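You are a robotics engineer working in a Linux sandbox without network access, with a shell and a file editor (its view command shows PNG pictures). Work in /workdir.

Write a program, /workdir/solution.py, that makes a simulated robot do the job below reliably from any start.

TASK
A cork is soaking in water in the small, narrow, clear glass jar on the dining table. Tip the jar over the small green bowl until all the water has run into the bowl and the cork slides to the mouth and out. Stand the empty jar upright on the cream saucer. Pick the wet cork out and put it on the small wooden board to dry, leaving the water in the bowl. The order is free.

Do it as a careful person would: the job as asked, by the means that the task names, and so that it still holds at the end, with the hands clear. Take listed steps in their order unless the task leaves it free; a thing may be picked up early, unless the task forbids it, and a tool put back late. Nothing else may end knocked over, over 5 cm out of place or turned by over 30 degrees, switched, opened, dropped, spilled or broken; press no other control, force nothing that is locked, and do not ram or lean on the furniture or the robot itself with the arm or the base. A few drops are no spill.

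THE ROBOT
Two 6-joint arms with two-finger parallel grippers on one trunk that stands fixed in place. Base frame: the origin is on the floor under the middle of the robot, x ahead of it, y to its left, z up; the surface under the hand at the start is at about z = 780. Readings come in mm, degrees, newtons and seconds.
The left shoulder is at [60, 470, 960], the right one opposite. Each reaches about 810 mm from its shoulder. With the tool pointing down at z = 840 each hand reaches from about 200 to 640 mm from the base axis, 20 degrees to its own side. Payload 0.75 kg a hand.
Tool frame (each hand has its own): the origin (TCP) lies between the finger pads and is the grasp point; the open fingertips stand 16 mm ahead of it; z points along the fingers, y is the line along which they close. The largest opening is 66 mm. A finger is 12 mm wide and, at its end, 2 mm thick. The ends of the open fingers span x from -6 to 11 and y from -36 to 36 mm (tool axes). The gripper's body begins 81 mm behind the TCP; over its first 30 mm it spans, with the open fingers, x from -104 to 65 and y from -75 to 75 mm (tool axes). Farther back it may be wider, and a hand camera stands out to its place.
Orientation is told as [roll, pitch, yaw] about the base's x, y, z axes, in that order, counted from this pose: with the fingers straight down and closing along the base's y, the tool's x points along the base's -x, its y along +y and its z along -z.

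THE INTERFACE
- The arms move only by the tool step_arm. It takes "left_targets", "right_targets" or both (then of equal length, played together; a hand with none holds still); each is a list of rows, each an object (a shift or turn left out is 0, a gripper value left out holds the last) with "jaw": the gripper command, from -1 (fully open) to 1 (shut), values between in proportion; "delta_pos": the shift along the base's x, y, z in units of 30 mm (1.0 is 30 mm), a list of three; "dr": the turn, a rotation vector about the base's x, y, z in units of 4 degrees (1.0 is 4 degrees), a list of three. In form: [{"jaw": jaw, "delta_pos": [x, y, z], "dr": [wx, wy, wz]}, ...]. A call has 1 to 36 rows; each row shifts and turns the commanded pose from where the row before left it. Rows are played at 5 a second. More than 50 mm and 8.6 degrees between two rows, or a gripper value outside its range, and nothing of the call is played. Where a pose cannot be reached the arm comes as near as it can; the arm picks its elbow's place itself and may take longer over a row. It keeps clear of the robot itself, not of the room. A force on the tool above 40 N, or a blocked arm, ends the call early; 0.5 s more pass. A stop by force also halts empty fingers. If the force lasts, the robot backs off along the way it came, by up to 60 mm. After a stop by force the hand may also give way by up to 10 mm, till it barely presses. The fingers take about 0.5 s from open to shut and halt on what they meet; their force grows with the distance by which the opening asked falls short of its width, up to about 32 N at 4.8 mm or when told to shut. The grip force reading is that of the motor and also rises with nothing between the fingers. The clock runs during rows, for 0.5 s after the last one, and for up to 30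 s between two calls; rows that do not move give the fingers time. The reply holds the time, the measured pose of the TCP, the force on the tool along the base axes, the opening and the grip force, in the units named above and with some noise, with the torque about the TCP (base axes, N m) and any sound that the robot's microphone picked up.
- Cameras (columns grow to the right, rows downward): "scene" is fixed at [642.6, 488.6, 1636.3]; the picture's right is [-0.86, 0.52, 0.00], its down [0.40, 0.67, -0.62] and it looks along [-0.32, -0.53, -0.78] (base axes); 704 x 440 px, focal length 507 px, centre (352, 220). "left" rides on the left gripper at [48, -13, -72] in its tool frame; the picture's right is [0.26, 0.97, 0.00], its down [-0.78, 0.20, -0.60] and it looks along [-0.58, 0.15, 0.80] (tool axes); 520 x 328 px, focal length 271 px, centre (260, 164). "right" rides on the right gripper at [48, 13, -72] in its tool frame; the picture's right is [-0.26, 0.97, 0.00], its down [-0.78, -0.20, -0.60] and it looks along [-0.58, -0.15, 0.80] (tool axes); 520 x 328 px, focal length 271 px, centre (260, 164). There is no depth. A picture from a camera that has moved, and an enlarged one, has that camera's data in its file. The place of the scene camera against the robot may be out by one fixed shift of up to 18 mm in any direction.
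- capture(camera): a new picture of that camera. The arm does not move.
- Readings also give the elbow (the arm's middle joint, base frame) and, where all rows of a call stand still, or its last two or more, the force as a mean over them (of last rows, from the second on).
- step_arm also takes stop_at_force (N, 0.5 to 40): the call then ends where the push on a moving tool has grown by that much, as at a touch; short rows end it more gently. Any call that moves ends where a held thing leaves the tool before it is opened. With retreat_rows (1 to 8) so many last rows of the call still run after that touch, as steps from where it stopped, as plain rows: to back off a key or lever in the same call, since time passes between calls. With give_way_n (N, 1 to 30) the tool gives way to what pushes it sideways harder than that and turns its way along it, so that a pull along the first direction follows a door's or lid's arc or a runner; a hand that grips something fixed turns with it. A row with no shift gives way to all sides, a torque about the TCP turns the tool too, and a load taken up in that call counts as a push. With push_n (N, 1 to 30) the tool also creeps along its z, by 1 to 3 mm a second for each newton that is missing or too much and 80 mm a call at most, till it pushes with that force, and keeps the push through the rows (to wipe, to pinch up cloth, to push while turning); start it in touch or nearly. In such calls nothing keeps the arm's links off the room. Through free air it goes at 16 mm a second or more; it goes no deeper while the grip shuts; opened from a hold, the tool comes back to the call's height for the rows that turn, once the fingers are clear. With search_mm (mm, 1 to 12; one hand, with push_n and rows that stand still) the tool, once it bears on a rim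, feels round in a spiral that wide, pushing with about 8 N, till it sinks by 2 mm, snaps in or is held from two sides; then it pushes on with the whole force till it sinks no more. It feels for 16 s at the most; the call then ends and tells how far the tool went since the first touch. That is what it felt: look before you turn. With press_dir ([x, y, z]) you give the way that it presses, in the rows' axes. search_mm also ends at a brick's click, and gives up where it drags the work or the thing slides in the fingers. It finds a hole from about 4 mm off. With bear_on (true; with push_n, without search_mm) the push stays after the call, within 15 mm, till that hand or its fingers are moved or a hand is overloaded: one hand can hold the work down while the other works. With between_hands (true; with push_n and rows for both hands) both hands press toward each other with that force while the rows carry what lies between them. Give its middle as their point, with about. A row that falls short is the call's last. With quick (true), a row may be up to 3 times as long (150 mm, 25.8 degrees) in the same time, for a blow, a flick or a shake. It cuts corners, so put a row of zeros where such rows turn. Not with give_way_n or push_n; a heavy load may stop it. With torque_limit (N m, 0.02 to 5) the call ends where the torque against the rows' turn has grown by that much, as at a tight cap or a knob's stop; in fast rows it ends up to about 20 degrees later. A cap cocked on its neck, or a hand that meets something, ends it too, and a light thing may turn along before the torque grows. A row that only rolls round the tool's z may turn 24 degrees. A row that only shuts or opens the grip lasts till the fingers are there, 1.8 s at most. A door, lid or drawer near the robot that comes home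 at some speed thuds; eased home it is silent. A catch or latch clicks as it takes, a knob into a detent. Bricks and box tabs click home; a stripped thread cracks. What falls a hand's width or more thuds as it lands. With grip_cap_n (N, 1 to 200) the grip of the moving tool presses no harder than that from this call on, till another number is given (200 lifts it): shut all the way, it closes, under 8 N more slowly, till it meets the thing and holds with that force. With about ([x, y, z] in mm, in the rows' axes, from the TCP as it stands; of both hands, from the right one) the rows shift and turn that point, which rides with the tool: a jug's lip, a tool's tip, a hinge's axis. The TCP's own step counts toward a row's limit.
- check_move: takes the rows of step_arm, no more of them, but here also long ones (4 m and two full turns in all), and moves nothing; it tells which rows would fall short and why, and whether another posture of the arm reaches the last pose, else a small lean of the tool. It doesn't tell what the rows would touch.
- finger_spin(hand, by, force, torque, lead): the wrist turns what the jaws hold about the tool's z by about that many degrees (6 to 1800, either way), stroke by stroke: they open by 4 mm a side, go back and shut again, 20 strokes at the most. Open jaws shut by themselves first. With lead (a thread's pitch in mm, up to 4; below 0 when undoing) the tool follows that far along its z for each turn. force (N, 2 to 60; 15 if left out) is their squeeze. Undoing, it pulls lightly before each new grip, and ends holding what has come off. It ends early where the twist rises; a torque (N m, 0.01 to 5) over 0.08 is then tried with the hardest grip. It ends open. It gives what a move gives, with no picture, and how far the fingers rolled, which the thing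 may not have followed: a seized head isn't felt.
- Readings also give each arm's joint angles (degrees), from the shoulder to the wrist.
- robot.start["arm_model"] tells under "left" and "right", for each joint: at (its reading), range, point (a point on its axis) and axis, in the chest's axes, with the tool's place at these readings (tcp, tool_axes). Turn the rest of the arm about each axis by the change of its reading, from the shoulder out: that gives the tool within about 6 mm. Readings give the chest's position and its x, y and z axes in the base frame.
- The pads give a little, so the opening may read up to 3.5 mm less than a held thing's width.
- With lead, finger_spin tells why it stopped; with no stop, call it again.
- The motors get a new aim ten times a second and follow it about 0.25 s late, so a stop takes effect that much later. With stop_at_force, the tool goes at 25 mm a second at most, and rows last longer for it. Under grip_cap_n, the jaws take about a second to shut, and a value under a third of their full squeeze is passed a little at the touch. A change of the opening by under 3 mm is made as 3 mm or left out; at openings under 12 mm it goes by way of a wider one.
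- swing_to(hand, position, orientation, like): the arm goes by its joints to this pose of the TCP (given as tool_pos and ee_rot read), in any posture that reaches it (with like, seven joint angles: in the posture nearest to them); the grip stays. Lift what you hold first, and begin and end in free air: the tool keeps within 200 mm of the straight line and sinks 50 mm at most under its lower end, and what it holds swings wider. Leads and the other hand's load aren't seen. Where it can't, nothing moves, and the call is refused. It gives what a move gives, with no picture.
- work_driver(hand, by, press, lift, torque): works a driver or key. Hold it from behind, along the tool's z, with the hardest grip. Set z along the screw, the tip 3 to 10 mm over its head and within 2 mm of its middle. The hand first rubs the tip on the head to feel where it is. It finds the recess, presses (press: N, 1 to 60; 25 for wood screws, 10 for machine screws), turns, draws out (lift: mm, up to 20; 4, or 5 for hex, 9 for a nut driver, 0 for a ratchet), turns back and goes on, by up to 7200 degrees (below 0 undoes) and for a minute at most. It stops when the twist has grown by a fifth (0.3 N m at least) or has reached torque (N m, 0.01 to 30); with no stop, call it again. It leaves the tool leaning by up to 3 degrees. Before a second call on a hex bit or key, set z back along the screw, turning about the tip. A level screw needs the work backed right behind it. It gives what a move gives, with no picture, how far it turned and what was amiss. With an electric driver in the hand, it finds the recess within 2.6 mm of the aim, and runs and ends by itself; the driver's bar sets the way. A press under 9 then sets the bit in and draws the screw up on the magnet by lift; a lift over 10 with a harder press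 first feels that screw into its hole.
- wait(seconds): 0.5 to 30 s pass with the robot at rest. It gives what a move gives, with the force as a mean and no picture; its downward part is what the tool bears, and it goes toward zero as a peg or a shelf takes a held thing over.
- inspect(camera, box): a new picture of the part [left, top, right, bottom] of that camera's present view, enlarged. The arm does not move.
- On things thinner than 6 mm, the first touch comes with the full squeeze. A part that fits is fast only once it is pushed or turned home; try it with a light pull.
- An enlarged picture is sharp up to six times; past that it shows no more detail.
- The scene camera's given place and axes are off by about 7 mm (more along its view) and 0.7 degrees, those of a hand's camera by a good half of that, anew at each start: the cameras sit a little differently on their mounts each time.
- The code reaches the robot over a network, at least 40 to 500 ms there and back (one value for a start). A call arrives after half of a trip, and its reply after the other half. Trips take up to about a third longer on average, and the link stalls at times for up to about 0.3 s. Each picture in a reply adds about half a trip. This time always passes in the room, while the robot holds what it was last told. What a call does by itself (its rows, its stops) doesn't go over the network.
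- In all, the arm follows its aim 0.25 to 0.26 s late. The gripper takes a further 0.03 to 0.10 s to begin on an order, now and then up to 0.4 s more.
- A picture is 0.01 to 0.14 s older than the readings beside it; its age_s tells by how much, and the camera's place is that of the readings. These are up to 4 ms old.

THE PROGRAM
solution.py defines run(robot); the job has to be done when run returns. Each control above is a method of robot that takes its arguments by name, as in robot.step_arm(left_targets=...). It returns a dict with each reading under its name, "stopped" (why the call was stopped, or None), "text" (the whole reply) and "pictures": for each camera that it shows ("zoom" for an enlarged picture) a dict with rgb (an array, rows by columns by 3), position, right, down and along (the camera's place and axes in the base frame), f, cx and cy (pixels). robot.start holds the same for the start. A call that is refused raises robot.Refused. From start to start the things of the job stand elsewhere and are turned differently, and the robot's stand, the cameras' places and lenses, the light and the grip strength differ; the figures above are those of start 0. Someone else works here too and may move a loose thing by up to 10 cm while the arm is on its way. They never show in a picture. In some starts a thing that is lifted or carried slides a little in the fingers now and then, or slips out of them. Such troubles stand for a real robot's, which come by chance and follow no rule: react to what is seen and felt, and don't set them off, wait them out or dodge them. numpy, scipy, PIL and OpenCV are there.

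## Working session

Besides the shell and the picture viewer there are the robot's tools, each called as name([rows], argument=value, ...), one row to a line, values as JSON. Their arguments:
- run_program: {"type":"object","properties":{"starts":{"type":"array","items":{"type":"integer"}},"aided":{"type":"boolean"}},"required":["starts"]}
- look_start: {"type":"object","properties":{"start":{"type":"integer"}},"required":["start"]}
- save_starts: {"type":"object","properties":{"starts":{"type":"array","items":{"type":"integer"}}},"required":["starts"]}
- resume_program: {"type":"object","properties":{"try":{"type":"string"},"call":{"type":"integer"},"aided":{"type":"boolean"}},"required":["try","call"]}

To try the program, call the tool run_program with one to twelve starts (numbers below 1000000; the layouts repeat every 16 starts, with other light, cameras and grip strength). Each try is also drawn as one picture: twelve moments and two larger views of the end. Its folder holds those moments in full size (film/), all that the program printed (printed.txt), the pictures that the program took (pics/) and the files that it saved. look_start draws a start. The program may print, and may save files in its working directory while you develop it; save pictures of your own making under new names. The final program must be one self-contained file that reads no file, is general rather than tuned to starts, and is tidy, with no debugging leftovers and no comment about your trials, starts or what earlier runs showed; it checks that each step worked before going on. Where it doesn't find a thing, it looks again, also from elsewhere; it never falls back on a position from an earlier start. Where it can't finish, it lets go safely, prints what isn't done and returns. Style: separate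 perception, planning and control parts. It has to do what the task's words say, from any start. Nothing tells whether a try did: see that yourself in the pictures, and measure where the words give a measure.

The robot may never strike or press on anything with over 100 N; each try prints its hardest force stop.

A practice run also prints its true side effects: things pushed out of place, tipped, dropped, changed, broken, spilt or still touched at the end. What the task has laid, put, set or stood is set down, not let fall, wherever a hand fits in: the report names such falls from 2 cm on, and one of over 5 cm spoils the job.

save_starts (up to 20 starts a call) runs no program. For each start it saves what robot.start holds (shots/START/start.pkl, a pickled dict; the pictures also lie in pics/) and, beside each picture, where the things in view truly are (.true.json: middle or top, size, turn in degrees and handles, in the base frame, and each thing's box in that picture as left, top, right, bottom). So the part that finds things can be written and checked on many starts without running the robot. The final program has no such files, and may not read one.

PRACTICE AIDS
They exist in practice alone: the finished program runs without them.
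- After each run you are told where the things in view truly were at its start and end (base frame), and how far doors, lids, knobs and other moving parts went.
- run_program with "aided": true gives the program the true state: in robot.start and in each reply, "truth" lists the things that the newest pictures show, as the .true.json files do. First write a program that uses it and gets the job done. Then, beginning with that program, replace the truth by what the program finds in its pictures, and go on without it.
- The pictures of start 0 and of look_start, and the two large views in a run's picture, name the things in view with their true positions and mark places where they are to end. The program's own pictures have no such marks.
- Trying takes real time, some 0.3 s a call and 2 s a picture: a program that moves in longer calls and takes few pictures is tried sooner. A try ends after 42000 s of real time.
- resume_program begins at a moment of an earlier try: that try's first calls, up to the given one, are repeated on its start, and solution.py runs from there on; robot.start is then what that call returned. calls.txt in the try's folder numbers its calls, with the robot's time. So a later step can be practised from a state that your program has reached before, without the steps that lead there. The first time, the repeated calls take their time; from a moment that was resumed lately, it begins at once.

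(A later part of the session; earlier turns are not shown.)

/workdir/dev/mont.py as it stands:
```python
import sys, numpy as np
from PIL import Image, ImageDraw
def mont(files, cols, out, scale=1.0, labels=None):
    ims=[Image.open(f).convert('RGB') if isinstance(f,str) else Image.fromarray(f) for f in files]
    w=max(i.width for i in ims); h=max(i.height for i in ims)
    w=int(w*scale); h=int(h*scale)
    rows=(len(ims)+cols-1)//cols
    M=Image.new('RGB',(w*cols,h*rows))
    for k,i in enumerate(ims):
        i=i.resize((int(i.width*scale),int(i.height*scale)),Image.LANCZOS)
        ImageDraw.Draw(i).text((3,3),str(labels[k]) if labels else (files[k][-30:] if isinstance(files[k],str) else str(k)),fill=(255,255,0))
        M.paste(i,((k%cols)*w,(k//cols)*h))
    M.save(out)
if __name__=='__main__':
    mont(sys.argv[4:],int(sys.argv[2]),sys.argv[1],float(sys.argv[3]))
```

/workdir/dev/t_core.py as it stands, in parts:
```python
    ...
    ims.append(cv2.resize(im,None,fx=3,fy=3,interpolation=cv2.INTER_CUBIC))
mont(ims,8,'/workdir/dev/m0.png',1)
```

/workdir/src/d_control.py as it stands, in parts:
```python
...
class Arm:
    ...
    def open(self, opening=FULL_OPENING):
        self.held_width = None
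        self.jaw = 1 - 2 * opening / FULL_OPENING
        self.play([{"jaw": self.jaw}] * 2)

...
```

```bash
cd /workdir; ls -la --time-style=full-iso runs/004_start*/log.pkl runs/004_start*/pics/000_left.png; cut -c1-190 runs/004_start1/printed.txt
```

```text
-rw-r--r-- 1 agent agent 20237169 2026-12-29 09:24:28.868329022 +0000 runs/004_start1/log.pkl
-rw-r--r-- 1 agent agent   255514 1970-01-01 00:00:00.000000000 +0000 runs/004_start1/pics/000_left.png
-rw-r--r-- 1 agent agent 14745050 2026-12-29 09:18:51.128344189 +0000 runs/004_start13/log.pkl
-rw-r--r-- 1 agent agent   260594 1970-01-01 00:00:00.000000000 +0000 runs/004_start13/pics/000_left.png
-rw-r--r-- 1 agent agent  8708075 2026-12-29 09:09:58.536368107 +0000 runs/004_start8/log.pkl
-rw-r--r-- 1 agent agent   280102 1970-01-01 00:00:00.000000000 +0000 runs/004_start8/pics/000_left.png
      true glass jar [420.0, 120.0, 828.0]
      true bowl [418.0, -43.0, 812.0]
      true saucer [420.0, 280.0, 789.0]
      true wooden board [420.0, -230.0, 791.0]
#0   find bowl 0.72 [399.1 -51.5 781. ] yaw 63 lean [0. 0.] moved [-50.9 -51.5  -0. ] 0.77s
#0   find saucer 0.85 [393.2 263.  781. ] yaw -1 lean [0. 0.] moved [-56.8 263.    0. ] 0.22s
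#0   find board 0.84 [ 403.6 -240.9  780.9] yaw 89 lean [0. 0.] moved [ -46.4 -240.9   -0.1] 1.66s
#1 r t=5.5 n=10 [ 359.  -330.5 1061. ] err [ 1.8 -2.3  1.6] dq [-1.3  0.5 -0.8  1.4  0.9 -1.1] way --++-- F [12.8, 6.6, 6.9] w 66.0
      true cork [420. 120. 810.] tilt 34 yaw -86.0
      mount left [-5.1  3.   8.4] 0.80
#3   find jar 0.81 [419.4 129.9 783.8] yaw -3 lean [-0.  -1.3] moved [23.3 24.2  2.8] 0.30s
#4 l t=10.7 n=3 [419.4 129.9 948.8] err [-1.1 -2.5  2.6] dq [ 0.2 -0.2 -0.3  0.9  0.3 -1.2] way -++-++ F [-1.0, -1.8, 5.0] w 66.0
#5   find jar 0.90 [424.4 132.1 783.2] yaw 0 lean [ 0.2 -1.8] moved [ 5.   2.2 -0.6] 0.29s
#6 l t=12.5 n=2 [424.4 132.1 903.2] err [ 1.4 -0.8 -1.9] dq [-0.1  0.5 -0.1 -1.3 -0.1  1. ] way -++--+ F [1.8, -2.2, 6.4] w 66.0
      mount left [-5.   3.   8.3] 0.87
#7   find jar 0.87 [425.  133.3 784.5] yaw 3 lean [ 0.2 -1.3] moved [0.6 1.1 1.4] 0.36s
#8 l t=14.2 n=1 [425.  133.3 901.3] err [ 0.5  2.4 -2.7] dq [-0.1  0.2  0.1  0.6 -0.3 -0.4] way --++-- F [9.4, -12.2, -6.8] w 66.0
#9 l t=15.2 n=1 [425.  133.3 901.3] err [-0.9 -0.8  0. ] dq [-0.  -0.1  0.2 -0.9  0.3  1. ] way --+-++ F [8.5, -12.9, -7.4] w 66.0
#10 l t=17.2 n=6 [425.  133.3 849.5] err [ 0.6 -0.2  4.2] dq [-0.  -0.5  0.1 -0.2 -0.1 -0.1] way -++--+ F [1.3, -1.0, 5.8] w 66.0
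#11 jaw 47.2 25.4 [426.0, 134.7, 853.6]
#12 l t=20.6 n=6 [426.  134.7 956. ] err [ 0.3  0.1 -4.3] dq [-0.1  0.5 -0.2  1.   0.1 -0.8] way ---++- F [0.3, -1.4, -10.8] w 47.2
#13 l t=21.6 n=1 [426.3 134.8 966. ] err [ 0.3 -0.5  0.4] dq [-0.1  0.  -0.2  0.5  0.2 -0.6] way ---++- F [1.2, -3.2, -10.3] w 47.2
#14 l t=23.8 n=7 [ 399.1  -51.5 1016. ] err [-3.7 -0.9 -0.9] dq [ 0.4 -0.1  0.2 -0.1 -0.4  0.2] way ++-+-- F [-8.6, 17.7, -4.0] w 47.2
      true glass jar [391. -61. 991.] tilt 2 yaw -103.0
      true cork [391. -61. 972.] tilt 36 yaw -99.0
#15   find bowl 0.57 [415.6 -33.1 781.2] yaw -6 lean [ 0.4 -0.2] moved [16.5 18.5  0.2] 0.07s
#16 l t=25.3 n=3 [415.6 -33.1 946.2] err [3.2 3.2 0.9] dq [-0.5 -0.3  0.4 -0.7  0.4  0.6] way -++-++ F [-0.8, -2.0, 4.0] w 47.2
      true glass jar [413. -41. 923.] tilt 1 yaw -101.0
      true cork [413. -40. 903.] tilt 36 yaw -96.0
#17   find bowl 0.65 [421.2 -38.6 785.7] yaw 135 lean [-1.4 -1.5] moved [ 5.6 -5.5  4.5] 0.12s
#18   cork share 0.293
#19 l t=26.7 n=1 [421.2 -38.6 930.7] err [-5.  -3.1 -0.9] dq [ 0.5 -0.   0.3 -0.9  0.3  0.9] way ++--++ F [-7.2, 14.8, 3.5] w 47.2
#20 l t=31.9 n=22 [460.  -24.2 900. ] err [ 1.5 -1.2  1. ] dq [ 0.2  0.4 -0.6  0.8 -0.7 -1.3] way +++--- F [1.8, -1.2, 4.3] w 47.2
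#21 l t=37.5 n=24 [431.4 -44.1 920.6] err [-0.5  2.   1.2] dq [-0.  -0.5  0.5  0.3  0.3 -0.4] way +++--- F [1.4, 1.4, 3.5] w 47.2
#22 l t=44.3 n=26 [421.2 -38.6 940.7] err [ 1.3 -0.1  0.9] dq [-0.   0.1 -0.1 -1.  -0.1  1.5] way ++---+ F [-5.8, 16.9, 1.9] w 47.2
      true glass jar [416. -50. 917.] tilt 1 yaw -101.0
      true cork [401. -45. 805.] tilt 180 yaw -68.0
#23   cork share 0.002
#24 l t=45.6 n=2 [422.5 -38.7 966. ] err [ -2.5  -1.4 -11.3] dq [ 0.3  1.  -0.2  1.2 -0.2 -1. ] way +--+-- F [0.7, -2.2, -10.9] w 47.2
#25 l t=48.8 n=12 [ 393.2  263.  1016. ] err [-0.9  2.8  9.8] dq [-0.5 -1.7  0.   1.   0.4 -0.9] way --+++- F [8.8, -9.5, -4.0] w 47.2
      true glass jar [ 392.  255. 1004.] tilt 1 yaw -78.0
#26   find saucer 0.96 [415.8 292.1 780.6] yaw -1 lean [ 1.2 -1.3] moved [22.6 29.1 -0.4] 0.03s
#27 l t=50.6 n=4 [415.8 292.1 930.6] err [2.6 0.3 0.3] dq [-0.6  0.2 -0.1 -1.7  0.3  1. ] way -++--+ F [-0.4, -1.1, 6.4] w 47.2
      true glass jar [417. 278. 908.] tilt 1 yaw -75.0
#28   find saucer 0.94 [420.4 296.2 782. ] yaw 0 lean [ 1.6 -1.2] moved [4.6 4.1 1.3] 0.05s
#29 l t=51.7 n=1 [420.4 296.2 930.9] err [1.2 0.5 0. ] dq [-0.   0.2 -0.3  0.8 -0.1 -0.9] way -+-+-- F [-10.3, 7.2, 0.0] w 47.2
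#30 l t=54.1 n=8 [420.4 296.2 866. ] err [-1.6 -1.1  0.2] dq [ 0.3 -0.1  0.3 -0.2 -0.4  0.9] way -++--+ F [2.7, -2.0, 6.7] w 47.2
#31 l t=55.1 n=1 [420.4 296.2 862. ] err [ 0.6 -1.7  0.5] dq [ 0.3  0.1 -0.3  0.5 -0.1 -0.3] way -+---+ F [-7.9, 6.0, 5.9] w 47.2
#32 l t=56.1 n=1 [420.4 296.2 858. ] err [ 1.1 -0.5  0. ] dq [-0.   0.3 -0.1 -0.4 -0.3  0.3] way -++--+ F [-0.2, 3.0, 7.2] w 47.2
#33 l t=57.1 n=1 [420.4 296.2 854. ] err [ 1.9 -0.5  3.9] dq [ 0.  -0.3 -0.1  0.1 -0.5 -0.3] way -++--+ F [-0.9, 2.1, 11.9] w 47.2
#34 jaw 66.0 0.0 [421.1, 295.8, 854.6]
#35 l t=60.0 n=5 [383.4 299.5 893.9] err [-3.  -3.6 -1.2] dq [ 0.9  0.2  0.2  0.  -0.3  0.1] way +-+++- F [9.5, -9.1, -10.8] w 66.0
#36 l t=61.8 n=5 [380.4 295.9 971. ] err [-0.4 -0.5  4.5] dq [-0.2 -0.9 -0.1  0.8  0.6 -1.1] way +--++- F [1.2, -2.2, -9.5] w 66.0
      true glass jar [419. 279. 833.] tilt 0 yaw -74.0
      mount left [-5.1  2.9  8.2] 0.90
#37   find jar 0.58 [415.4 293.9 786.4] yaw -2 lean [ 1.3 -0.6] moved [-5.  -2.3 -0.6] 0.07s
#38 l t=63.6 n=3 [ 380.   295.4 1021. ] err [ 1.9  0.9 -0.4] dq [-0.1  0.5 -0.2 -0.5 -0.5  0.5] way +--+-- F [3.3, -0.3, -8.6] w 66.0
#39 jaw 66.0 0.0 [359.5, -334.0, 1065.0]
#40 r t=67.4 n=10 [385.3 -81.5 985.7] err [-5.5  3.  -3.9] dq [ 0.8  0.3  0.2 -0.4  0.2  0.3] way ++--+- F [-13.6, -18.0, -7.1] w 66.0
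      mount right [-3.1 -0.1  5.1] 1.00
#41   find bowl 0.71 [416.7 -40.5 789.9] yaw 63 lean [ 1.2 -1.3] moved [-4.5 -1.9  4.2] 0.13s
#42   find cork 0.47 [399.6 -41.4 792.9] yaw 54 lean [ 1.8 -1.7] moved [-17.1  -0.9  -2.1] 0.17s
#43 r t=69.8 n=4 [390.3 -54.3 892.9] err [-4.3 -2.2 -0.5] dq [ 0.1 -1.3  2.4  0.3 -1.5 -0.2] way ++++-- F [2.9, 3.4, 6.1] w 66.0
#44   find cork 0.41 [395.  -49.4 804. ] yaw 40 lean [ 1.9 -2. ] moved [-4.6 -8.  11.2] 0.16s
#44   find bowl 0.37 [413.8 -42.6 789.9] yaw 62 lean [ 2.4 -1. ] moved [-2.9 -2.1 -0. ] 0.05s
#45 jaw 38.0 0.1 [385.6, -56.4, 890.3]
#46 r t=72.7 n=3 [395.  -49.4 854. ] err [ 2.6 -2.4 -3.6] dq [-0.1  0.5 -0.1 -0.7  0.   0.7] way -+---+ F [-13.3, -17.6, 1.0] w 38.0
#47   find cork 0.45 [408.3 -32.6 799.7] yaw 97 lean [ 2.2 -2.1] moved [13.3 16.8 -4.4] 0.13s
#48 r t=76.0 n=11 [410.2 -36.  850.4] err [-2.3  0.1  0.2] dq [-0.2  0.7 -1.4  1.   1.8 -0.3] way -+-++- F [-15.6, -19.4, -0.5] w 38.0
#49 r t=76.9 n=1 [410.2 -36.  850.4] err [-3.6 -0.5 -6.9] dq [ 0.4  0.4  0.5 -0.5 -0.2 -0.1] way +-+--+ F [19.4, 23.6, -1.8] w 38.0
#50 r t=77.9 n=1 [410.2 -36.  850.4] err [ 2.2 -2.4  0.4] dq [-0.4 -0.  -0.1  0.3  0.2  0.2] way ---+++ F [-2.2, -1.6, -8.7] w 38.0
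#51 r t=79.3 n=3 [410.2 -36.  827.2] err [-0.2  5.1 15.3] dq [ 0.4 -1.3 -0.5 -0.2  0.4 -0.4] way +++--- F [4.5, 5.3, 16.1] w 38.4
#52 r t=80.3 n=1 [410.2 -36.  823.2] err [ 2.7  5.6 19.4] dq [-0.2 -1.7 -0.5  0.9  0.  -0.1] way -+++-+ F [9.6, 14.2, 29.6] w 38.8
#53 jaw 0.8 6.7 [411.5, -29.6, 841.6]
#54 jaw 38.4 1.8 [415.1, -31.2, 840.8]
#55 r t=85.7 n=4 [415.1 -31.2 911. ] err [  3.2   0.3 -16.8] dq [-0.3  2.6 -1.6  0.3  0.4  0.6] way ---+++ F [-1.1, -1.8, -8.2] w 37.6
#56 jaw 65.6 0.1 [418.2, -29.4, 897.6]
#57 r t=88.2 n=3 [418.2 -29.4 939.9] err [ 0.3 -2.2 -5.3] dq [-0.2 -0.1  1.1  0.2 -0.6  0.3] way -+-+++ F [-14.3, -18.0, -5.6] w 65.6
#58 r t=90.8 n=9 [380.9 -83.6 989.9] err [ 2.7 -1.2  3.4] dq [ 0.  -0.7  0.5 -0.9 -0.8 -0.3] way --+-++ F [17.0, 19.2, 3.5] w 65.6
      true bowl [436. -38. 811.] tilt 0 yaw -122.0
      true cork [419. -39. 805.] tilt 180 yaw -70.0
#59   find bowl 0.77 [431.4 -33.  788. ] yaw 121 lean [ 1.5 -0.3] moved [14.6  7.5 -2. ] 0.11s
#60   find cork 0.43 [413.5 -36.7 797.3] yaw 51 lean [ 1.8 -0.5] moved [-17.9  -3.7   4.4] 0.14s
#61 r t=93.1 n=4 [403.4 -49.1 897.3] err [-5.2  6.7  4.6] dq [ 0.7 -0.8  0.7  0.6 -1.1  0.2] way ++-+-+ F [-15.3, -20.2, -2.9] w 65.6
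#62   find cork 0.40 [410.8 -37.8 801.6] yaw 12 lean [ 1.8 -1.1] moved [-2.7 -1.   4.3] 0.17s
#62   find bowl 0.59 [436.4 -42.8 792.4] yaw -1 lean [-1.7 -4.2] moved [ 5.  -9.8  4.4] 0.08s
#63 jaw 38.0 0.1 [397.7, -41.4, 902.0]
#64 r t=97.6 n=7 [410.8 -37.8 851.6] err [ 4.  -6.2 -1. ] dq [-0.3 -0.7  1.6 -1.2 -1.1  0.1] way -+---+ F [-15.0, -19.0, 0.9] w 38.0
#65   find cork 0.39 [408.  -36.4 807.5] yaw 167 lean [ 1.6 -1.9] moved [-2.8  1.4  5.9] 0.16s
#66 r t=99.7 n=5 [411.9 -37.2 850.6] err [-7.4  2.8 -0.6] dq [ 0.8 -0.2  0.5  0.   0.1  0.6] way ++-+++ F [-15.8, -20.9, -0.8] w 38.0
#67 r t=100.7 n=1 [411.9 -37.2 850.6] err [ 3.5 -1.5 -0.5] dq [-0.4 -0.1  0.3  0.  -0.6 -0.6] way -+-+-- F [-14.6, -16.3, -0.2] w 38.0
#68 r t=101.7 n=1 [411.9 -37.2 850.6] err [-3.5  1.2  0.7] dq [ 0.3 -0.1  0.1  0.1  0.3  0.2] way ++-+++ F [-16.0, -21.7, -0.7] w 38.0
#69 r t=102.8 n=2 [411.9 -37.2 835. ] err [ 4.1 -2.  -0.8] dq [-0.5  0.2 -0.2  0.1 -0.2 -0.7] way -+++-- F [1.6, 3.6, 5.1] w 38.0
#70 r t=103.8 n=1 [411.9 -37.2 831. ] err [-3.8  1.7 -2.4] dq [ 0.5 -0.1  0.6 -0.1 -0.5  0.8] way ++++-+ F [5.0, 6.0, 5.0] w 38.0
#71 r t=104.8 n=1 [411.9 -37.2 827. ] err [ 0.8 -1.1 -0.1] dq [-0.1 -0.1  0.2 -0.  -0.1  0.3] way -+-+-- F [-13.6, -15.6, 0.9] w 38.0
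#72 r t=105.8 n=1 [411.9 -37.2 823. ] err [-1.7  4.7  3.2] dq [ 0.4 -0.4  0.1 -0.  -0.6  0.2] way ++-+-- F [-0.8, -1.4, 4.1] w 38.0
#73 jaw 0.0 13.0 [408.3, -31.8, 824.1]
#74 jaw 38.0 0.0 [408.4, -31.9, 822.7]
#75 r t=111.3 n=5 [408.4 -31.9 911. ] err [-5.3  1.  -6. ] dq [ 0.5  0.1  0.9 -0.1 -0.3  0. ] way +--++- F [-1.4, -2.5, -8.3] w 38.0
#76 jaw 66.0 0.0 [403.5, -30.6, 906.0]
#77 r t=113.7 n=2 [403.5 -30.6 938. ] err [-0.4 -0.2  1.6] dq [ 0.  -0.  -0.3 -0.   0.4  0. ] way +--++- F [-1.8, -3.4, -8.4] w 66.0
#78 r t=116.9 n=12 [395.1 -75.7 988. ] err [ 5.2 -1.6  2.1] dq [-1.1  1.4 -2.9  1.3  2.3  0.1] way --+++- F [18.3, 21.2, 5.0] w 66.0
      true cork [420. -37. 805.] tilt 180 yaw -75.0
#79   find bowl 0.82 [429.6 -34.1 787.9] yaw 121 lean [1.1 0.2] moved [-1.8 -1.1 -0. ] 0.10s
#80   find cork 0.43 [413.2 -32.6 792.2] yaw 54 lean [ 1.6 -0.1] moved [-16.4   1.6  -0.7] 0.12s
#81 r t=119.0 n=4 [403.8 -45.5 892.2] err [ 1.   6.6 11.7] dq [ 0.5 -0.2 -1.9 -0.5  0.6 -0.5] way +++--- F [4.5, 3.7, 6.5] w 66.0
#82   find cork 0.40 [413.4 -35.3 794.6] yaw 27 lean [ 1.7 -0.7] moved [ 0.2 -2.8  2.4] 0.13s
#82   find bowl 0.48 [437.1 -44.  793.4] yaw 4 lean [-2.2 -5.1] moved [ 7.5 -9.8  5.5] 0.04s
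#83 jaw 38.0 0.0 [403.8, -39.9, 898.3]
#84 r t=123.0 n=6 [413.4 -35.3 844.6] err [ 3.6 -2.3 -0.4] dq [-0.4 -1.1  2.2  0.1 -2.4  0.6] way -+-+-+ F [-9.7, -11.7, 1.7] w 38.0
#85   find cork 0.44 [424.9 -27.6 795.4] yaw 120 lean [ 1.5 -0.8] moved [11.5  7.7  0.9] 0.11s
#86 r t=127.2 n=16 [427.6 -30.7 844.2] err [ 1.9 -2.2 -3.1] dq [ 0.5  0.4 -0.2 -2.3  0.2  1. ] way -+---+ F [-16.7, -21.8, -1.2] w 38.0
#87 r t=128.2 n=1 [427.6 -30.7 844.2] err [-5.  -1.  -7.9] dq [ 0.3  0.4  0.7  0.  -0.1 -0.1] way --++-- F [15.8, 18.5, -3.6] w 38.0
#88 r t=129.2 n=1 [427.6 -30.7 844.2] err [-0.4  2.2  1.4] dq [ 0.1 -0.1 -0.   0.1 -0.3  0.4] way ---+-+ F [-2.7, -2.2, -8.0] w 38.0
#89 r t=130.6 n=3 [427.6 -30.7 822.9] err [-0.3 -0.7  7.6] dq [-0.1 -1.   0.5  0.3  0.2 -0.4] way -+++-- F [2.5, 5.0, 5.8] w 38.0
#90 r t=131.6 n=1 [427.6 -30.7 818.9] err [-1.6  2.1 -0.6] dq [ 0.5  0.3 -0.4 -0.8  0.2  0.5] way ++---+ F [-15.0, -19.3, 2.5] w 38.0
#91 r t=132.6 n=1 [427.6 -30.7 814.9] err [ 0.2 -0.2 -3.1] dq [ 0.   0.4 -0.2 -0.2 -0.  -0.1] way -+++-- F [-6.4, -6.3, 1.4] w 38.0
#92 r t=133.6 n=1 [427.6 -30.7 810.9] err [ 0.1 -0.9 -3. ] dq [-0.   0.5 -0.4 -0.1  0.4 -0.1] way -+++-+ F [-0.8, -0.1, 4.8] w 38.0
#93 r t=134.6 n=1 [427.6 -30.7 807.9] err [-0.2 -1.7 -1.9] dq [-0.1  0.3 -0.2 -0.1  0.5  0.2] way --++-+ F [-5.4, -5.0, -4.4] w 38.0
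#94 jaw 21.6 14.4 [428.5, -31.4, 806.3]
#95 r t=138.4 n=6 [428.5 -31.4 911. ] err [ 1.3 -1.3 -4.3] dq [-0.1  1.  -1.  -0.1  0.9  0.3] way ---+++ F [-3.0, -2.8, -7.5] w 21.6
#96 r t=139.8 n=3 [429.8 -32.7 950.9] err [ 0.2 -0.2  2.6] dq [-0.  -1.2  1.8  0.1 -1.4 -0.4] way -+-+++ F [-16.3, -20.3, -6.4] w 21.6
#97 r t=142.0 n=7 [ 372.6 -184.9 1000.9] err [4.7 6.6 7.2] dq [ 0.2  1.1 -2.9  0.   1.4 -0.2] way --++-- F [13.8, 12.9, 4.5] w 21.6
      true cork [ 378. -176. 1008.] tilt 179 yaw -74.0
#98   find board 0.53 [ 418.4 -219.4  778.6] yaw -1 lean [ 0.2 -0.4] moved [14.8 21.5 -2.4] 0.18s
#99 r t=143.9 n=4 [ 402.9 -191.4  918.6] err [3.4 0.3 6.5] dq [-0.3 -0.4 -0.6  0.2  0.2 -0.3] way -+++-- F [2.2, 2.4, 6.0] w 21.6
      true cork [ 407. -189.  925.] tilt 179 yaw -74.0
#100   find board 0.43 [ 414.8 -227.   783.1] yaw 88 lean [-0.1 -0.1] moved [-3.6 -7.6  4.5] 0.12s
#101 r t=145.3 n=2 [ 414.8 -227.   925.1] err [ 0.1  1.6 -1.6] dq [ 0.2  0.3 -0.2 -0.  -0.1  0.3] way --++-- F [15.8, 11.3, -0.4] w 21.6
#102 r t=146.3 n=1 [ 414.8 -227.   925.1] err [ 0.3  0.4 -0.8] dq [ 0.   0.1 -0.  -0.  -0.1  0.1] way --++-- F [14.7, 11.1, -0.1] w 21.6
#103 r t=148.5 n=7 [ 414.8 -227.   831.6] err [-0.9 -2.2  2.2] dq [-0.2 -0.7  0.8 -0.  -0.5 -0. ] way -+++-- F [2.4, 1.7, 5.7] w 21.6
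#104 r t=149.5 n=1 [ 414.8 -227.   827.6] err [-1.5  2.5 -0.4] dq [ 0.4  0.1 -0.1  0.   0.1 -0. ] way ++-+-- F [-11.9, -8.7, 2.6] w 21.6
#105 r t=150.4 n=1 [ 414.8 -227.   823.6] err [-0.8 -0.1 -1.3] dq [ 0.1  0.2 -0.1 -0.1  0.3  0.1] way -+++-- F [3.7, 2.7, 5.8] w 21.6
#106 r t=151.4 n=1 [ 414.8 -227.   819.6] err [-0.6 -0.   0.7] dq [ 0.1 -0.  -0.1 -0.1  0.3  0.2] way -+++-- F [3.1, 3.7, 10.2] w 21.6
#107 r t=152.4 n=1 [ 414.8 -227.   815.6] err [-0.2 -0.2  2.7] dq [-0.  -0.4 -0.  -0.   0.4  0.1] way -+++-- F [3.5, 2.8, 15.1] w 21.6
#108 r t=153.4 n=1 [ 414.8 -227.   811.6] err [ 0.2 -0.   6.2] dq [ 0.  -0.8  0.  -0.   0.5  0.1] way -+++-- F [3.7, 2.7, 16.8] w 21.6
#109 jaw 37.6 0.1 [416.8, -225.8, 818.6]
#110 r t=156.0 n=3 [ 416.8 -225.8  871. ] err [-0.6 -1.  -1.6] dq [-0.   0.3 -0.2 -0.1  0.5 -0. ] way ---++- F [-1.2, -1.3, -9.6] w 37.6
#111 jaw 65.6 0.0 [416.3, -226.2, 870.7]
#112 r t=158.6 n=3 [ 401.3 -202.5  933.1] err [-1.6  3.8  1.5] dq [ 0.6  0.1 -0.4 -0.2  0.3  0.5] way +--+++ F [2.1, 1.5, -7.6] w 65.6
      true cork [ 414. -225.  821.] tilt 180 yaw -74.0
#113   find cork 0.40 [ 453.9 -279.1  804.6] yaw -0 lean [ 0.3 -0.6] moved [ 39.1 -52.1   1.5] 0.35s
```

View /workdir/runs/004_start1/film.png

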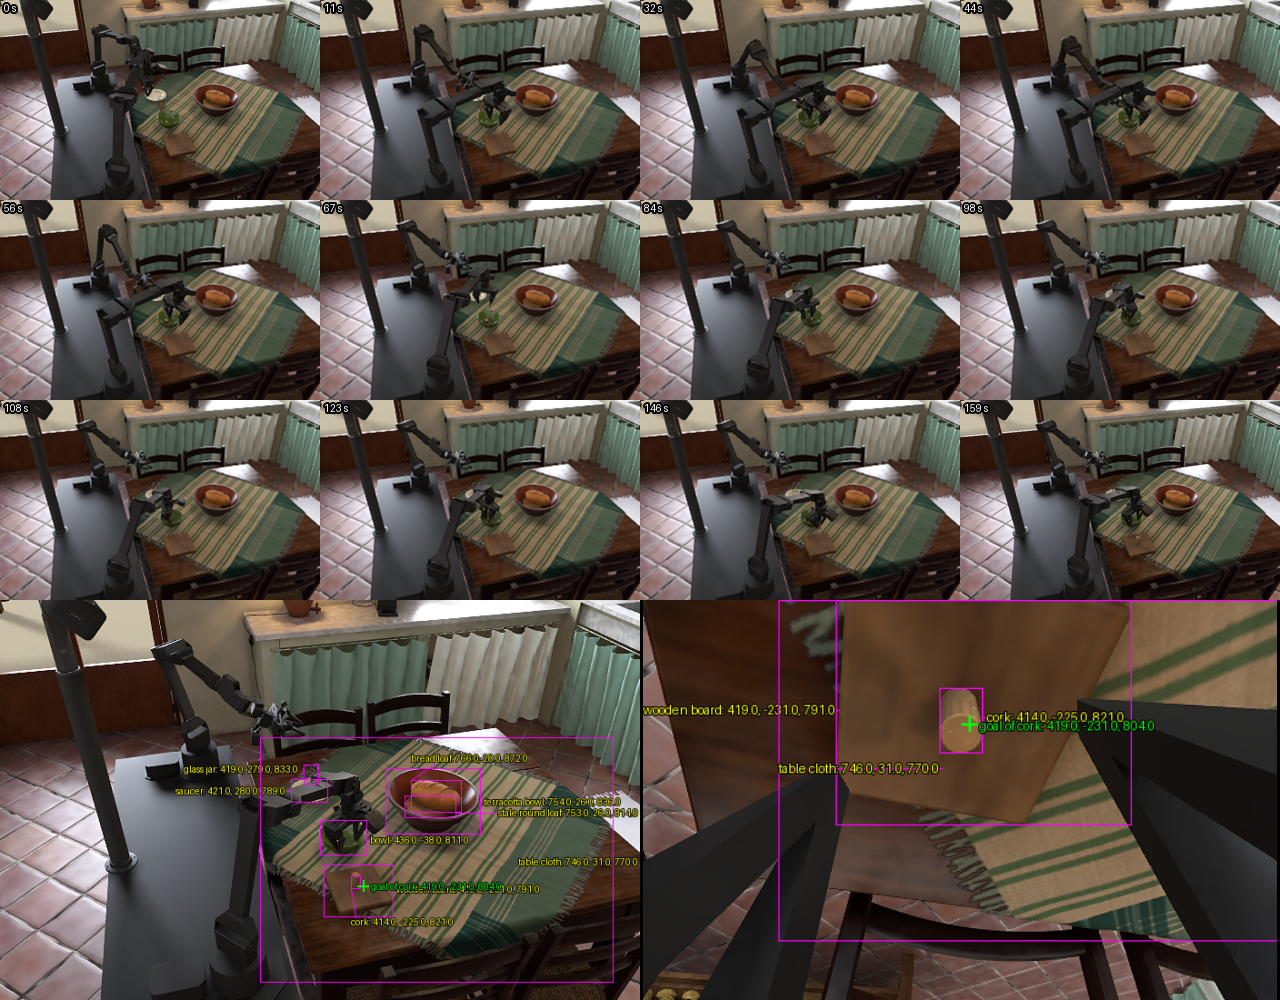

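```bash
cd /workdir/dev; cat > an_fric.py <<'EOF'
from common import *
import matplotlib
EOF
python -c "import matplotlib" 2>&1; cat > an_fric.py <<'EOF'
from common import *
def plot(series,w=300,h=200,rng=4):
    im=np.full((h,w,3),255,np.uint8)
    for k in range(-rng,rng+1): y=int(h/2-k*h/2/rng); cv2.line(im,(0,y),(w,y),(150,150,150) if k==0 else (225,225,225))
    n=len(series)
    for i,(v,d) in enumerate(series):
        c=(255,0,0) if d>.15 else (0,0,255) if d<-.15 else (0,170,0)
        cv2.circle(im,(int((i+.5)/n*w),int(h/2-v*h/2/rng)),3 if abs(d)>1.5 else 2,c,-1 if abs(d)>1.5 else 1)
    cv2.rectangle(im,(0,0),(w-1,h-1),(0,0,0)); return im
ims=[];lab=[]
for d in sys.argv[1:]:
    LOG=pickle.load(open(f'/workdir/runs/{d}/log.pkl','rb'))
    for side in ('left','right'):
        M=[x for x in LOG if x[0]=='move' and x[2]==side and x[10]]
        if len(M)<4: continue
        for j in range(6):
            ims.append(plot([(m[6][j]-m[5][j],m[5][j]-m[3][j]) for m in M])); lab.append(f'{d} {side} q{j+1}')
for im,l in zip(ims,lab): cv2.putText(im,l,(5,14),0,.45,(0,0,0))
mont(ims,6,'/workdir/dev/m0.png',1,['']*len(ims))
EOF
python an_fric.py 004_start1 004_start8 004_start13
```

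```text
Traceback (most recent call last):
  File "<string>", line 1, in <module>
    import matplotlib
ModuleNotFoundError: No module named 'matplotlib'
```

View /workdir/dev/m0.png

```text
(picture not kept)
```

```bash
cd /workdir; cut -c1-190 runs/004_start13/printed.txt | head -75;  cut -c1-190 runs/004_start8/printed.txt | head -22
```

```text
      true glass jar [470.0, 20.0, 828.0]
      true bowl [367.0, -140.0, 812.0]
      true saucer [470.0, 180.0, 789.0]
      true cork [470.0, 20.0, 809.0]
      true wooden board [470.0, -330.0, 791.0]
#0   find bowl 0.73 [ 356.9 -122.4  781. ] yaw 110 lean [0. 0.] moved [ -93.1 -122.4   -0. ] 0.94s
#0   find saucer 1.00 [456.6 198.4 781. ] yaw -0 lean [0. 0.] moved [  6.6 198.4   0. ] 0.23s
#0   find board 0.81 [ 459.6 -305.4  780.9] yaw 91 lean [0. 0.] moved [   9.6 -305.4   -0.1] 1.64s
#1 r t=5.5 n=9 [ 359.1 -330.5 1061. ] err [-1.7 -1.8  0.7] dq [-0.9 -0.  -0.1  1.2  0.7 -0.8] way --++-- F [12.0, 7.4, 6.1] w 66.0
      mount left [-2.1  1.1 -8. ] 0.89
#3   find jar 0.71 [474.6   2.7 782.3] yaw -6 lean [-1.6  0.1] moved [ 67.8 -35.3   1.3] 0.32s
#4 l t=11.7 n=4 [474.6   2.7 947.3] err [-0.9 -2.   4.9] dq [ 0.2 -0.2 -0.4  0.6 -0.3 -1. ] way -+--++ F [-9.3, 11.9, 3.0] w 66.0
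      mount left [-2.1  1.  -8.2] 0.95
#5   find jar 0.84 [469.3   5.2 780.2] yaw 8 lean [-2.1  0.2] moved [-5.2  2.5 -2.1] 0.35s
#6 l t=14.0 n=2 [469.3   5.2 900.2] err [-0.5  1.4 -1.2] dq [-0.1 -0.1  0.4 -0.6  0.2  0.6] way -++-++ F [-0.3, -2.1, 4.4] w 66.0
#7   find jar 0.78 [462.8   4.2 779.1] yaw 2 lean [-2.4  1. ] moved [-6.5 -1.  -1.1] 0.33s
#8 l t=15.8 n=1 [462.8   4.2 899. ] err [-3.  -3.  -2.8] dq [ 0.3  0.3 -0.2  0.3  0.2 -0.6] way +-+--+ F [10.0, -11.9, -6.8] w 66.0
#9 l t=17.0 n=1 [462.8   4.2 899. ] err [ 2.9  4.2 -3.4] dq [-0.3  0.3  0.4 -1.6 -0.3  1.9] way --+--+ F [9.8, -13.4, -7.6] w 66.0
#10 l t=18.2 n=1 [462.8   4.2 899. ] err [-3.1 -4.7  2.1] dq [ 0.4 -0.  -0.7  2.3  0.2 -2.6] way +--++- F [0.6, -3.5, -6.0] w 66.0
#11 l t=20.6 n=7 [462.8   4.2 844.1] err [3.7 3.3 2.6] dq [-0.7 -0.4  0.3 -0.8  0.6  0.3] way -++--+ F [0.0, 1.1, 5.1] w 66.0
#12 jaw 46.8 22.8 [467.7, 9.2, 846.0]
#13 l t=24.9 n=7 [467.7   9.2 956. ] err [  1.4   1.2 -10.2] dq [ 0.   1.1 -0.3  0.2 -0.7  0.1] way ---+-- F [0.3, -3.3, -9.7] w 46.8
#14 l t=26.2 n=2 [469.1  10.4 966. ] err [-0.3  0.6  0.7] dq [-0.  -0.2  0.2  0.1  0.1  0.1] way ---+-- F [1.5, -0.3, -10.2] w 46.8
#15 l t=28.6 n=7 [ 356.9 -122.4 1016. ] err [-7.7 -1.5  6.9] dq [ 0.8 -0.8  0.3 -0.5 -0.2  0.3] way ++-+-- F [-5.6, 20.1, -4.5] w 46.8
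      true glass jar [ 350. -115. 1001.] tilt 2 yaw -106.0
      true cork [ 349. -115.  981.] tilt 38 yaw -115.0
#16   find bowl 0.58 [ 364.1 -151.2  790.7] yaw 125 lean [-0.6  1.3] moved [  7.2 -28.8   9.7] 0.08s
#17 l t=30.6 n=3 [ 364.1 -151.2  955.7] err [ 6.8  2.3 -0.7] dq [-0.6  0.1  0.1 -0.5  0.5  0.3] way -+--++ F [-7.0, 19.8, 1.8] w 46.8
      true glass jar [ 373. -139.  934.] tilt 2 yaw -105.0
      true cork [ 373. -139.  913.] tilt 38 yaw -115.0
#18   find bowl 0.68 [ 367.3 -155.9  791.4] yaw 127 lean [-3.4 -1. ] moved [ 3.2 -4.7  0.7] 0.11s
#19   cork share 0.190
#20 l t=32.7 n=1 [ 367.3 -155.9  936.4] err [-5.  -3.   0.9] dq [ 0.5  0.  -0.3  0.4 -0.1 -0.2] way ++--++ F [-7.2, 20.4, 0.6] w 46.8
#21 l t=38.1 n=22 [ 407.9 -148.   905.7] err [-0.7  1.3 -2.7] dq [ 0.1  0.   0.3  0.3 -0.2 -0.6] way +++--- F [-0.8, 4.0, 3.6] w 46.8
#22 l t=43.8 n=24 [ 376.5 -163.   926.3] err [-0.4 -0.4 -2.6] dq [-0.1  0.2  0.1 -0.5  0.3  0.7] way +++--- F [2.5, -2.4, 2.9] w 46.8
#23 l t=50.8 n=26 [ 367.3 -155.9  946.4] err [0.4 0.4 4.1] dq [ 0.1 -0.2 -0.2 -0.1 -0.6  0. ] way ++---+ F [-5.5, 21.1, -0.6] w 46.8
      true glass jar [ 370. -145.  929.] tilt 2 yaw -105.0
      true cork [ 378. -142.  796.] tilt 90 yaw 118.0
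#24   cork share 0.002
#25 l t=52.3 n=1 [ 367.7 -155.5  966. ] err [ -1.3  -1.3 -11.5] dq [ 0.   1.  -0.1  0.6  0.3 -0.3] way +--+-- F [0.6, 0.2, -9.2] w 46.8
#26 l t=56.0 n=14 [ 456.6  198.4 1016. ] err [0.7 4.4 9.6] dq [-0.5 -1.3  0.2 -0.4  0.1  0.3] way --+++- F [10.1, -12.7, -1.5] w 46.8
      true glass jar [ 455.  214. 1005.] tilt 3 yaw -76.0
#27   find saucer 0.93 [470.6 177.1 784.3] yaw -0 lean [0.8 0.7] moved [ 13.9 -21.3   3.3] 0.06s
#28 l t=58.2 n=4 [470.6 177.1 934.3] err [-2.5 -2.8  1.3] dq [ 0.4 -0.2 -0.1  0.9  0.  -1. ] way +++--+ F [-0.3, 2.7, 4.2] w 46.8
      true glass jar [468. 188. 916.] tilt 2 yaw -77.0
#29   find saucer 0.94 [465.7 172.2 782.7] yaw 1 lean [0.8 0.6] moved [-4.9 -4.9 -1.6] 0.05s
#30 l t=59.8 n=1 [465.7 172.2 935.6] err [ 1.1 -0.2  0. ] dq [-0.1  0.2 -0.1 -0.6 -0.   0.5] way +-+--+ F [9.6, -8.4, -6.5] w 46.8
#31 l t=62.4 n=8 [465.7 172.2 866.7] err [-1.4 -0.9 -0.6] dq [ 0.1 -0.   0.2 -0.6  0.   0.6] way +++--+ F [2.8, -1.5, 5.0] w 46.8
#32 l t=63.5 n=1 [465.7 172.2 862.7] err [4.8 2.7 1.4] dq [-0.6  0.2 -0.4 -0.1 -0.2  0.3] way -+---+ F [-7.4, 7.3, 5.6] w 46.8
#33 l t=64.8 n=1 [465.7 172.2 858.7] err [ 1.2  0.3 -1. ] dq [-0.1  0.3 -0.1 -0.5 -0.3  0.6] way +++--+ F [2.8, 0.6, 3.3] w 46.8
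#34 l t=66.0 n=1 [465.7 172.2 854.7] err [ 0.5  0.3 -0.9] dq [ 0.   0.2 -0.1  0.3 -0.2 -0.1] way +++--+ F [1.2, 0.4, 5.5] w 46.8
#35 l t=67.2 n=1 [465.7 172.2 850.7] err [0.4 0.  0.8] dq [ 0.  -0.  -0.1  0.2 -0.1 -0.3] way +++--+ F [-1.7, 1.2, 6.7] w 46.8
#36 l t=68.3 n=1 [465.7 172.2 846.7] err [ 1.3 -0.2  4.4] dq [ 0.  -0.4 -0.1  0.4 -0.4 -0.5] way +++--+ F [-2.6, 4.0, 9.6] w 46.8
#37 jaw 65.8 0.1 [466.4, 172.6, 847.3]
#38 l t=71.6 n=5 [430.  183.  886.7] err [2.2 1.9 1.3] dq [-0.4 -0.1 -0.  -0.2 -0.   0.1] way +-++-- F [9.4, -8.8, -9.3] w 65.8
#39 l t=73.6 n=5 [432.2 184.9 971. ] err [-1.2 -2.   1.7] dq [ 0.2 -0.2 -0.3  1.3  0.1 -1. ] way +--++- F [-0.4, -2.1, -7.8] w 65.8
      true glass jar [471. 186. 833.] tilt 0 yaw -77.0
#40   find jar 0.59 [464.6 172.1 790.5] yaw -0 lean [-0.3  2.4] moved [-1.1 -0.1  2.8] 0.08s
#41 l t=75.6 n=3 [ 431.   182.9 1021. ] err [ 0.1  0.3 -0.3] dq [ 0.   0.   0.1 -0.4 -0.1  0.3] way +--+-- F [3.3, -0.4, -8.3] w 65.8
#42 jaw 66.0 0.2 [356.1, -333.6, 1065.0]
#43 r t=78.9 n=6 [ 328.1 -195.9  991.4] err [-1.6  2.5 -1.1] dq [ 0.6  0.   0.2 -0.4 -0.4  0.2] way ++---- F [-5.0, -7.2, -0.5] w 66.0
      mount right [ 5.3 -4.2 -2.3] 0.98
#44   find bowl 0.80 [ 371.  -135.4  792.4] yaw 64 lean [ 2.7 -1.7] moved [ 3.7 20.5  1. ] 0.11s
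#45   find cork 0.77 [ 395.8 -122.2  781.7] yaw 28 lean [ 4.4 -3.2] moved [ 24.8  13.2 -15.7] 0.13s
#46 r t=82.0 n=5 [ 381.7 -129.7  881.7] err [-4.3 -3.2 -3.1] dq [ 0.  -0.7  1.8  0.2 -1.1 -0.2] way ++-+-+ F [-9.7, -10.3, 1.6] w 66.0
#47   find cork 0.86 [ 387.3 -133.3  775.7] yaw 26 lean [ 4.8 -3.1] moved [ -8.6 -11.1  -6. ] 0.16s
#47   find bowl 0.52 [ 371.6 -139.3  788.9] yaw 11 lean [ 1.  -6.4] moved [ 0.6 -3.9 -3.5] 0.04s
#48 jaw 38.0 0.0 [378.3, -131.3, 878.9]
#49 r t=85.7 n=2 [ 387.3 -133.3  825.7] err [ 1.6 -4.  -2.5] dq [-0.3  0.2  0.1 -0.4  0.1  0.4] way -++--+ F [-0.5, -0.5, 4.6] w 38.0
#50   find cork 0.76 [ 383.  -138.5  779.5] yaw 26 lean [ 4.  -1.6] moved [-4.3 -5.2  3.8] 0.11s
#51 r t=87.3 n=1 [ 379.2 -138.7  823.2] err [-3.2  2.9 -2. ] dq [ 0.5  0.4 -0.2  0.1  0.1 -0.3] way +-++-- F [12.1, 13.2, -4.0] w 38.0
#52 r t=88.5 n=1 [ 379.2 -138.7  823.2] err [ 2.9 -3.1 -1.2] dq [-0.6  0.2 -0.1  0.2  0.  -0.1] way --+--+ F [6.5, 6.5, -6.8] w 38.0
#53 r t=89.6 n=1 [ 379.2 -138.7  823.2] err [-1.   2.8  1.4] dq [ 0.4 -0.2  0.  -0.2 -0.3  0.2] way +-+--+ F [12.9, 12.0, -4.8] w 38.0
#54 r t=91.0 n=2 [ 379.2 -138.7  807. ] err [ 1.5 -1.5  3.4] dq [-0.4 -0.5  0.1  0.4  0.1 -0.5] way -+++-- F [0.2, 0.1, 4.8] w 38.0
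#55 r t=92.1 n=1 [ 379.2 -138.7  803. ] err [-1.5  0.8  0.7] dq [ 0.4 -0.1  0.1 -0.7  0.   0.5] way +++--+ F [2.3, 1.4, 5.7] w 38.0
      true glass jar [470.0, 70.0, 828.0]
      true bowl [555.0, -90.0, 812.0]
      true saucer [470.0, 230.0, 789.0]
      true wooden board [470.0, -280.0, 791.0]
#0   find bowl 0.80 [ 564.5 -102.8  781.1] yaw 119 lean [0. 0.] moved [ 114.5 -102.8    0.1] 0.92s
#0   find saucer 1.00 [476.5 220.6 781.2] yaw 1 lean [0. 0.] moved [ 26.5 220.6   0.2] 0.24s
#0   find board 0.83 [ 478.4 -291.   781. ] yaw 90 lean [0. 0.] moved [  28.4 -291.    -0. ] 1.62s
#1 r t=5.5 n=9 [ 359.1 -330.3 1061. ] err [ 0.1 -0.8  1.4] dq [-1.   0.4 -0.6  1.5  0.9 -0.9] way --++-- F [13.5, 6.5, 7.1] w 66.0
      true cork [470.  70. 812.] tilt 35 yaw -89.0
      mount left [ 4.1 -1.7 -5.1] 0.70
#3   find jar 0.76 [467.9  67.7 782.4] yaw -3 lean [ 0.4 -1.1] moved [-52.7   8.8   1.4] 0.28s
#4 l t=11.6 n=4 [467.9  67.7 947.4] err [-2.  -4.4 -4.1] dq [ 0.5  0.8 -0.3 -0.9 -0.3  0.4] way +-+-++ F [10.7, -13.9, -4.7] w 66.0
      mount left [ 4.1 -1.5 -4.8] 0.89
#5   find jar 0.93 [469.   68.7 785. ] yaw 3 lean [ 0.3 -0.8] moved [1.1 1.  2.6] 0.30s
#6 l t=13.8 n=2 [469.   68.7 905. ] err [2.9 3.  4.4] dq [-0.6 -0.6  0.3 -0.9  0.5  0.7] way -++-++ F [-1.5, -2.3, 5.2] w 66.0
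#7   find jar 0.85 [468.2  69.4 786.7] yaw 1 lean [ 1.  -0.6] moved [-0.7  0.6  1.7] 0.37s
#8 l t=15.9 n=1 [468.2  69.4 909.4] err [-2.9 -2.9 -0.6] dq [ 0.5  0.1 -0.2  1.1 -0.4 -0.9] way ++-+-- F [-6.5, 11.6, 2.5] w 66.0
#9 l t=17.0 n=1 [468.2  69.4 909.4] err [ 1.2  2.1 -1.3] dq [-0.2  0.1  0.2 -0.6 -0.1  0.7] way --+-++ F [8.4, -11.7, -4.4] w 66.0
#10 l t=18.1 n=1 [468.2  69.4 909.4] err [-2.3 -3.   0. ] dq [ 0.4  0.1 -0.4  1.8  0.1 -2. ] way +--++- F [-0.7, -0.1, -7.7] w 66.0
#11 l t=20.4 n=7 [468.2  69.4 851.7] err [3.1 3.4 3.6] dq [-0.5 -0.5  0.2 -0.1 -0.   0. ] way -++--+ F [2.5, -1.6, 5.0] w 66.0
#12 jaw 47.2 22.8 [471.9, 73.4, 854.7]
#13 l t=24.6 n=6 [471.9  73.4 956. ] err [ 1.5  0.9 -7.4] dq [-0.2  0.8 -0.1 -0.1 -0.1  0.1] way ---+-- F [2.2, -1.5, -7.7] w 47.1
```

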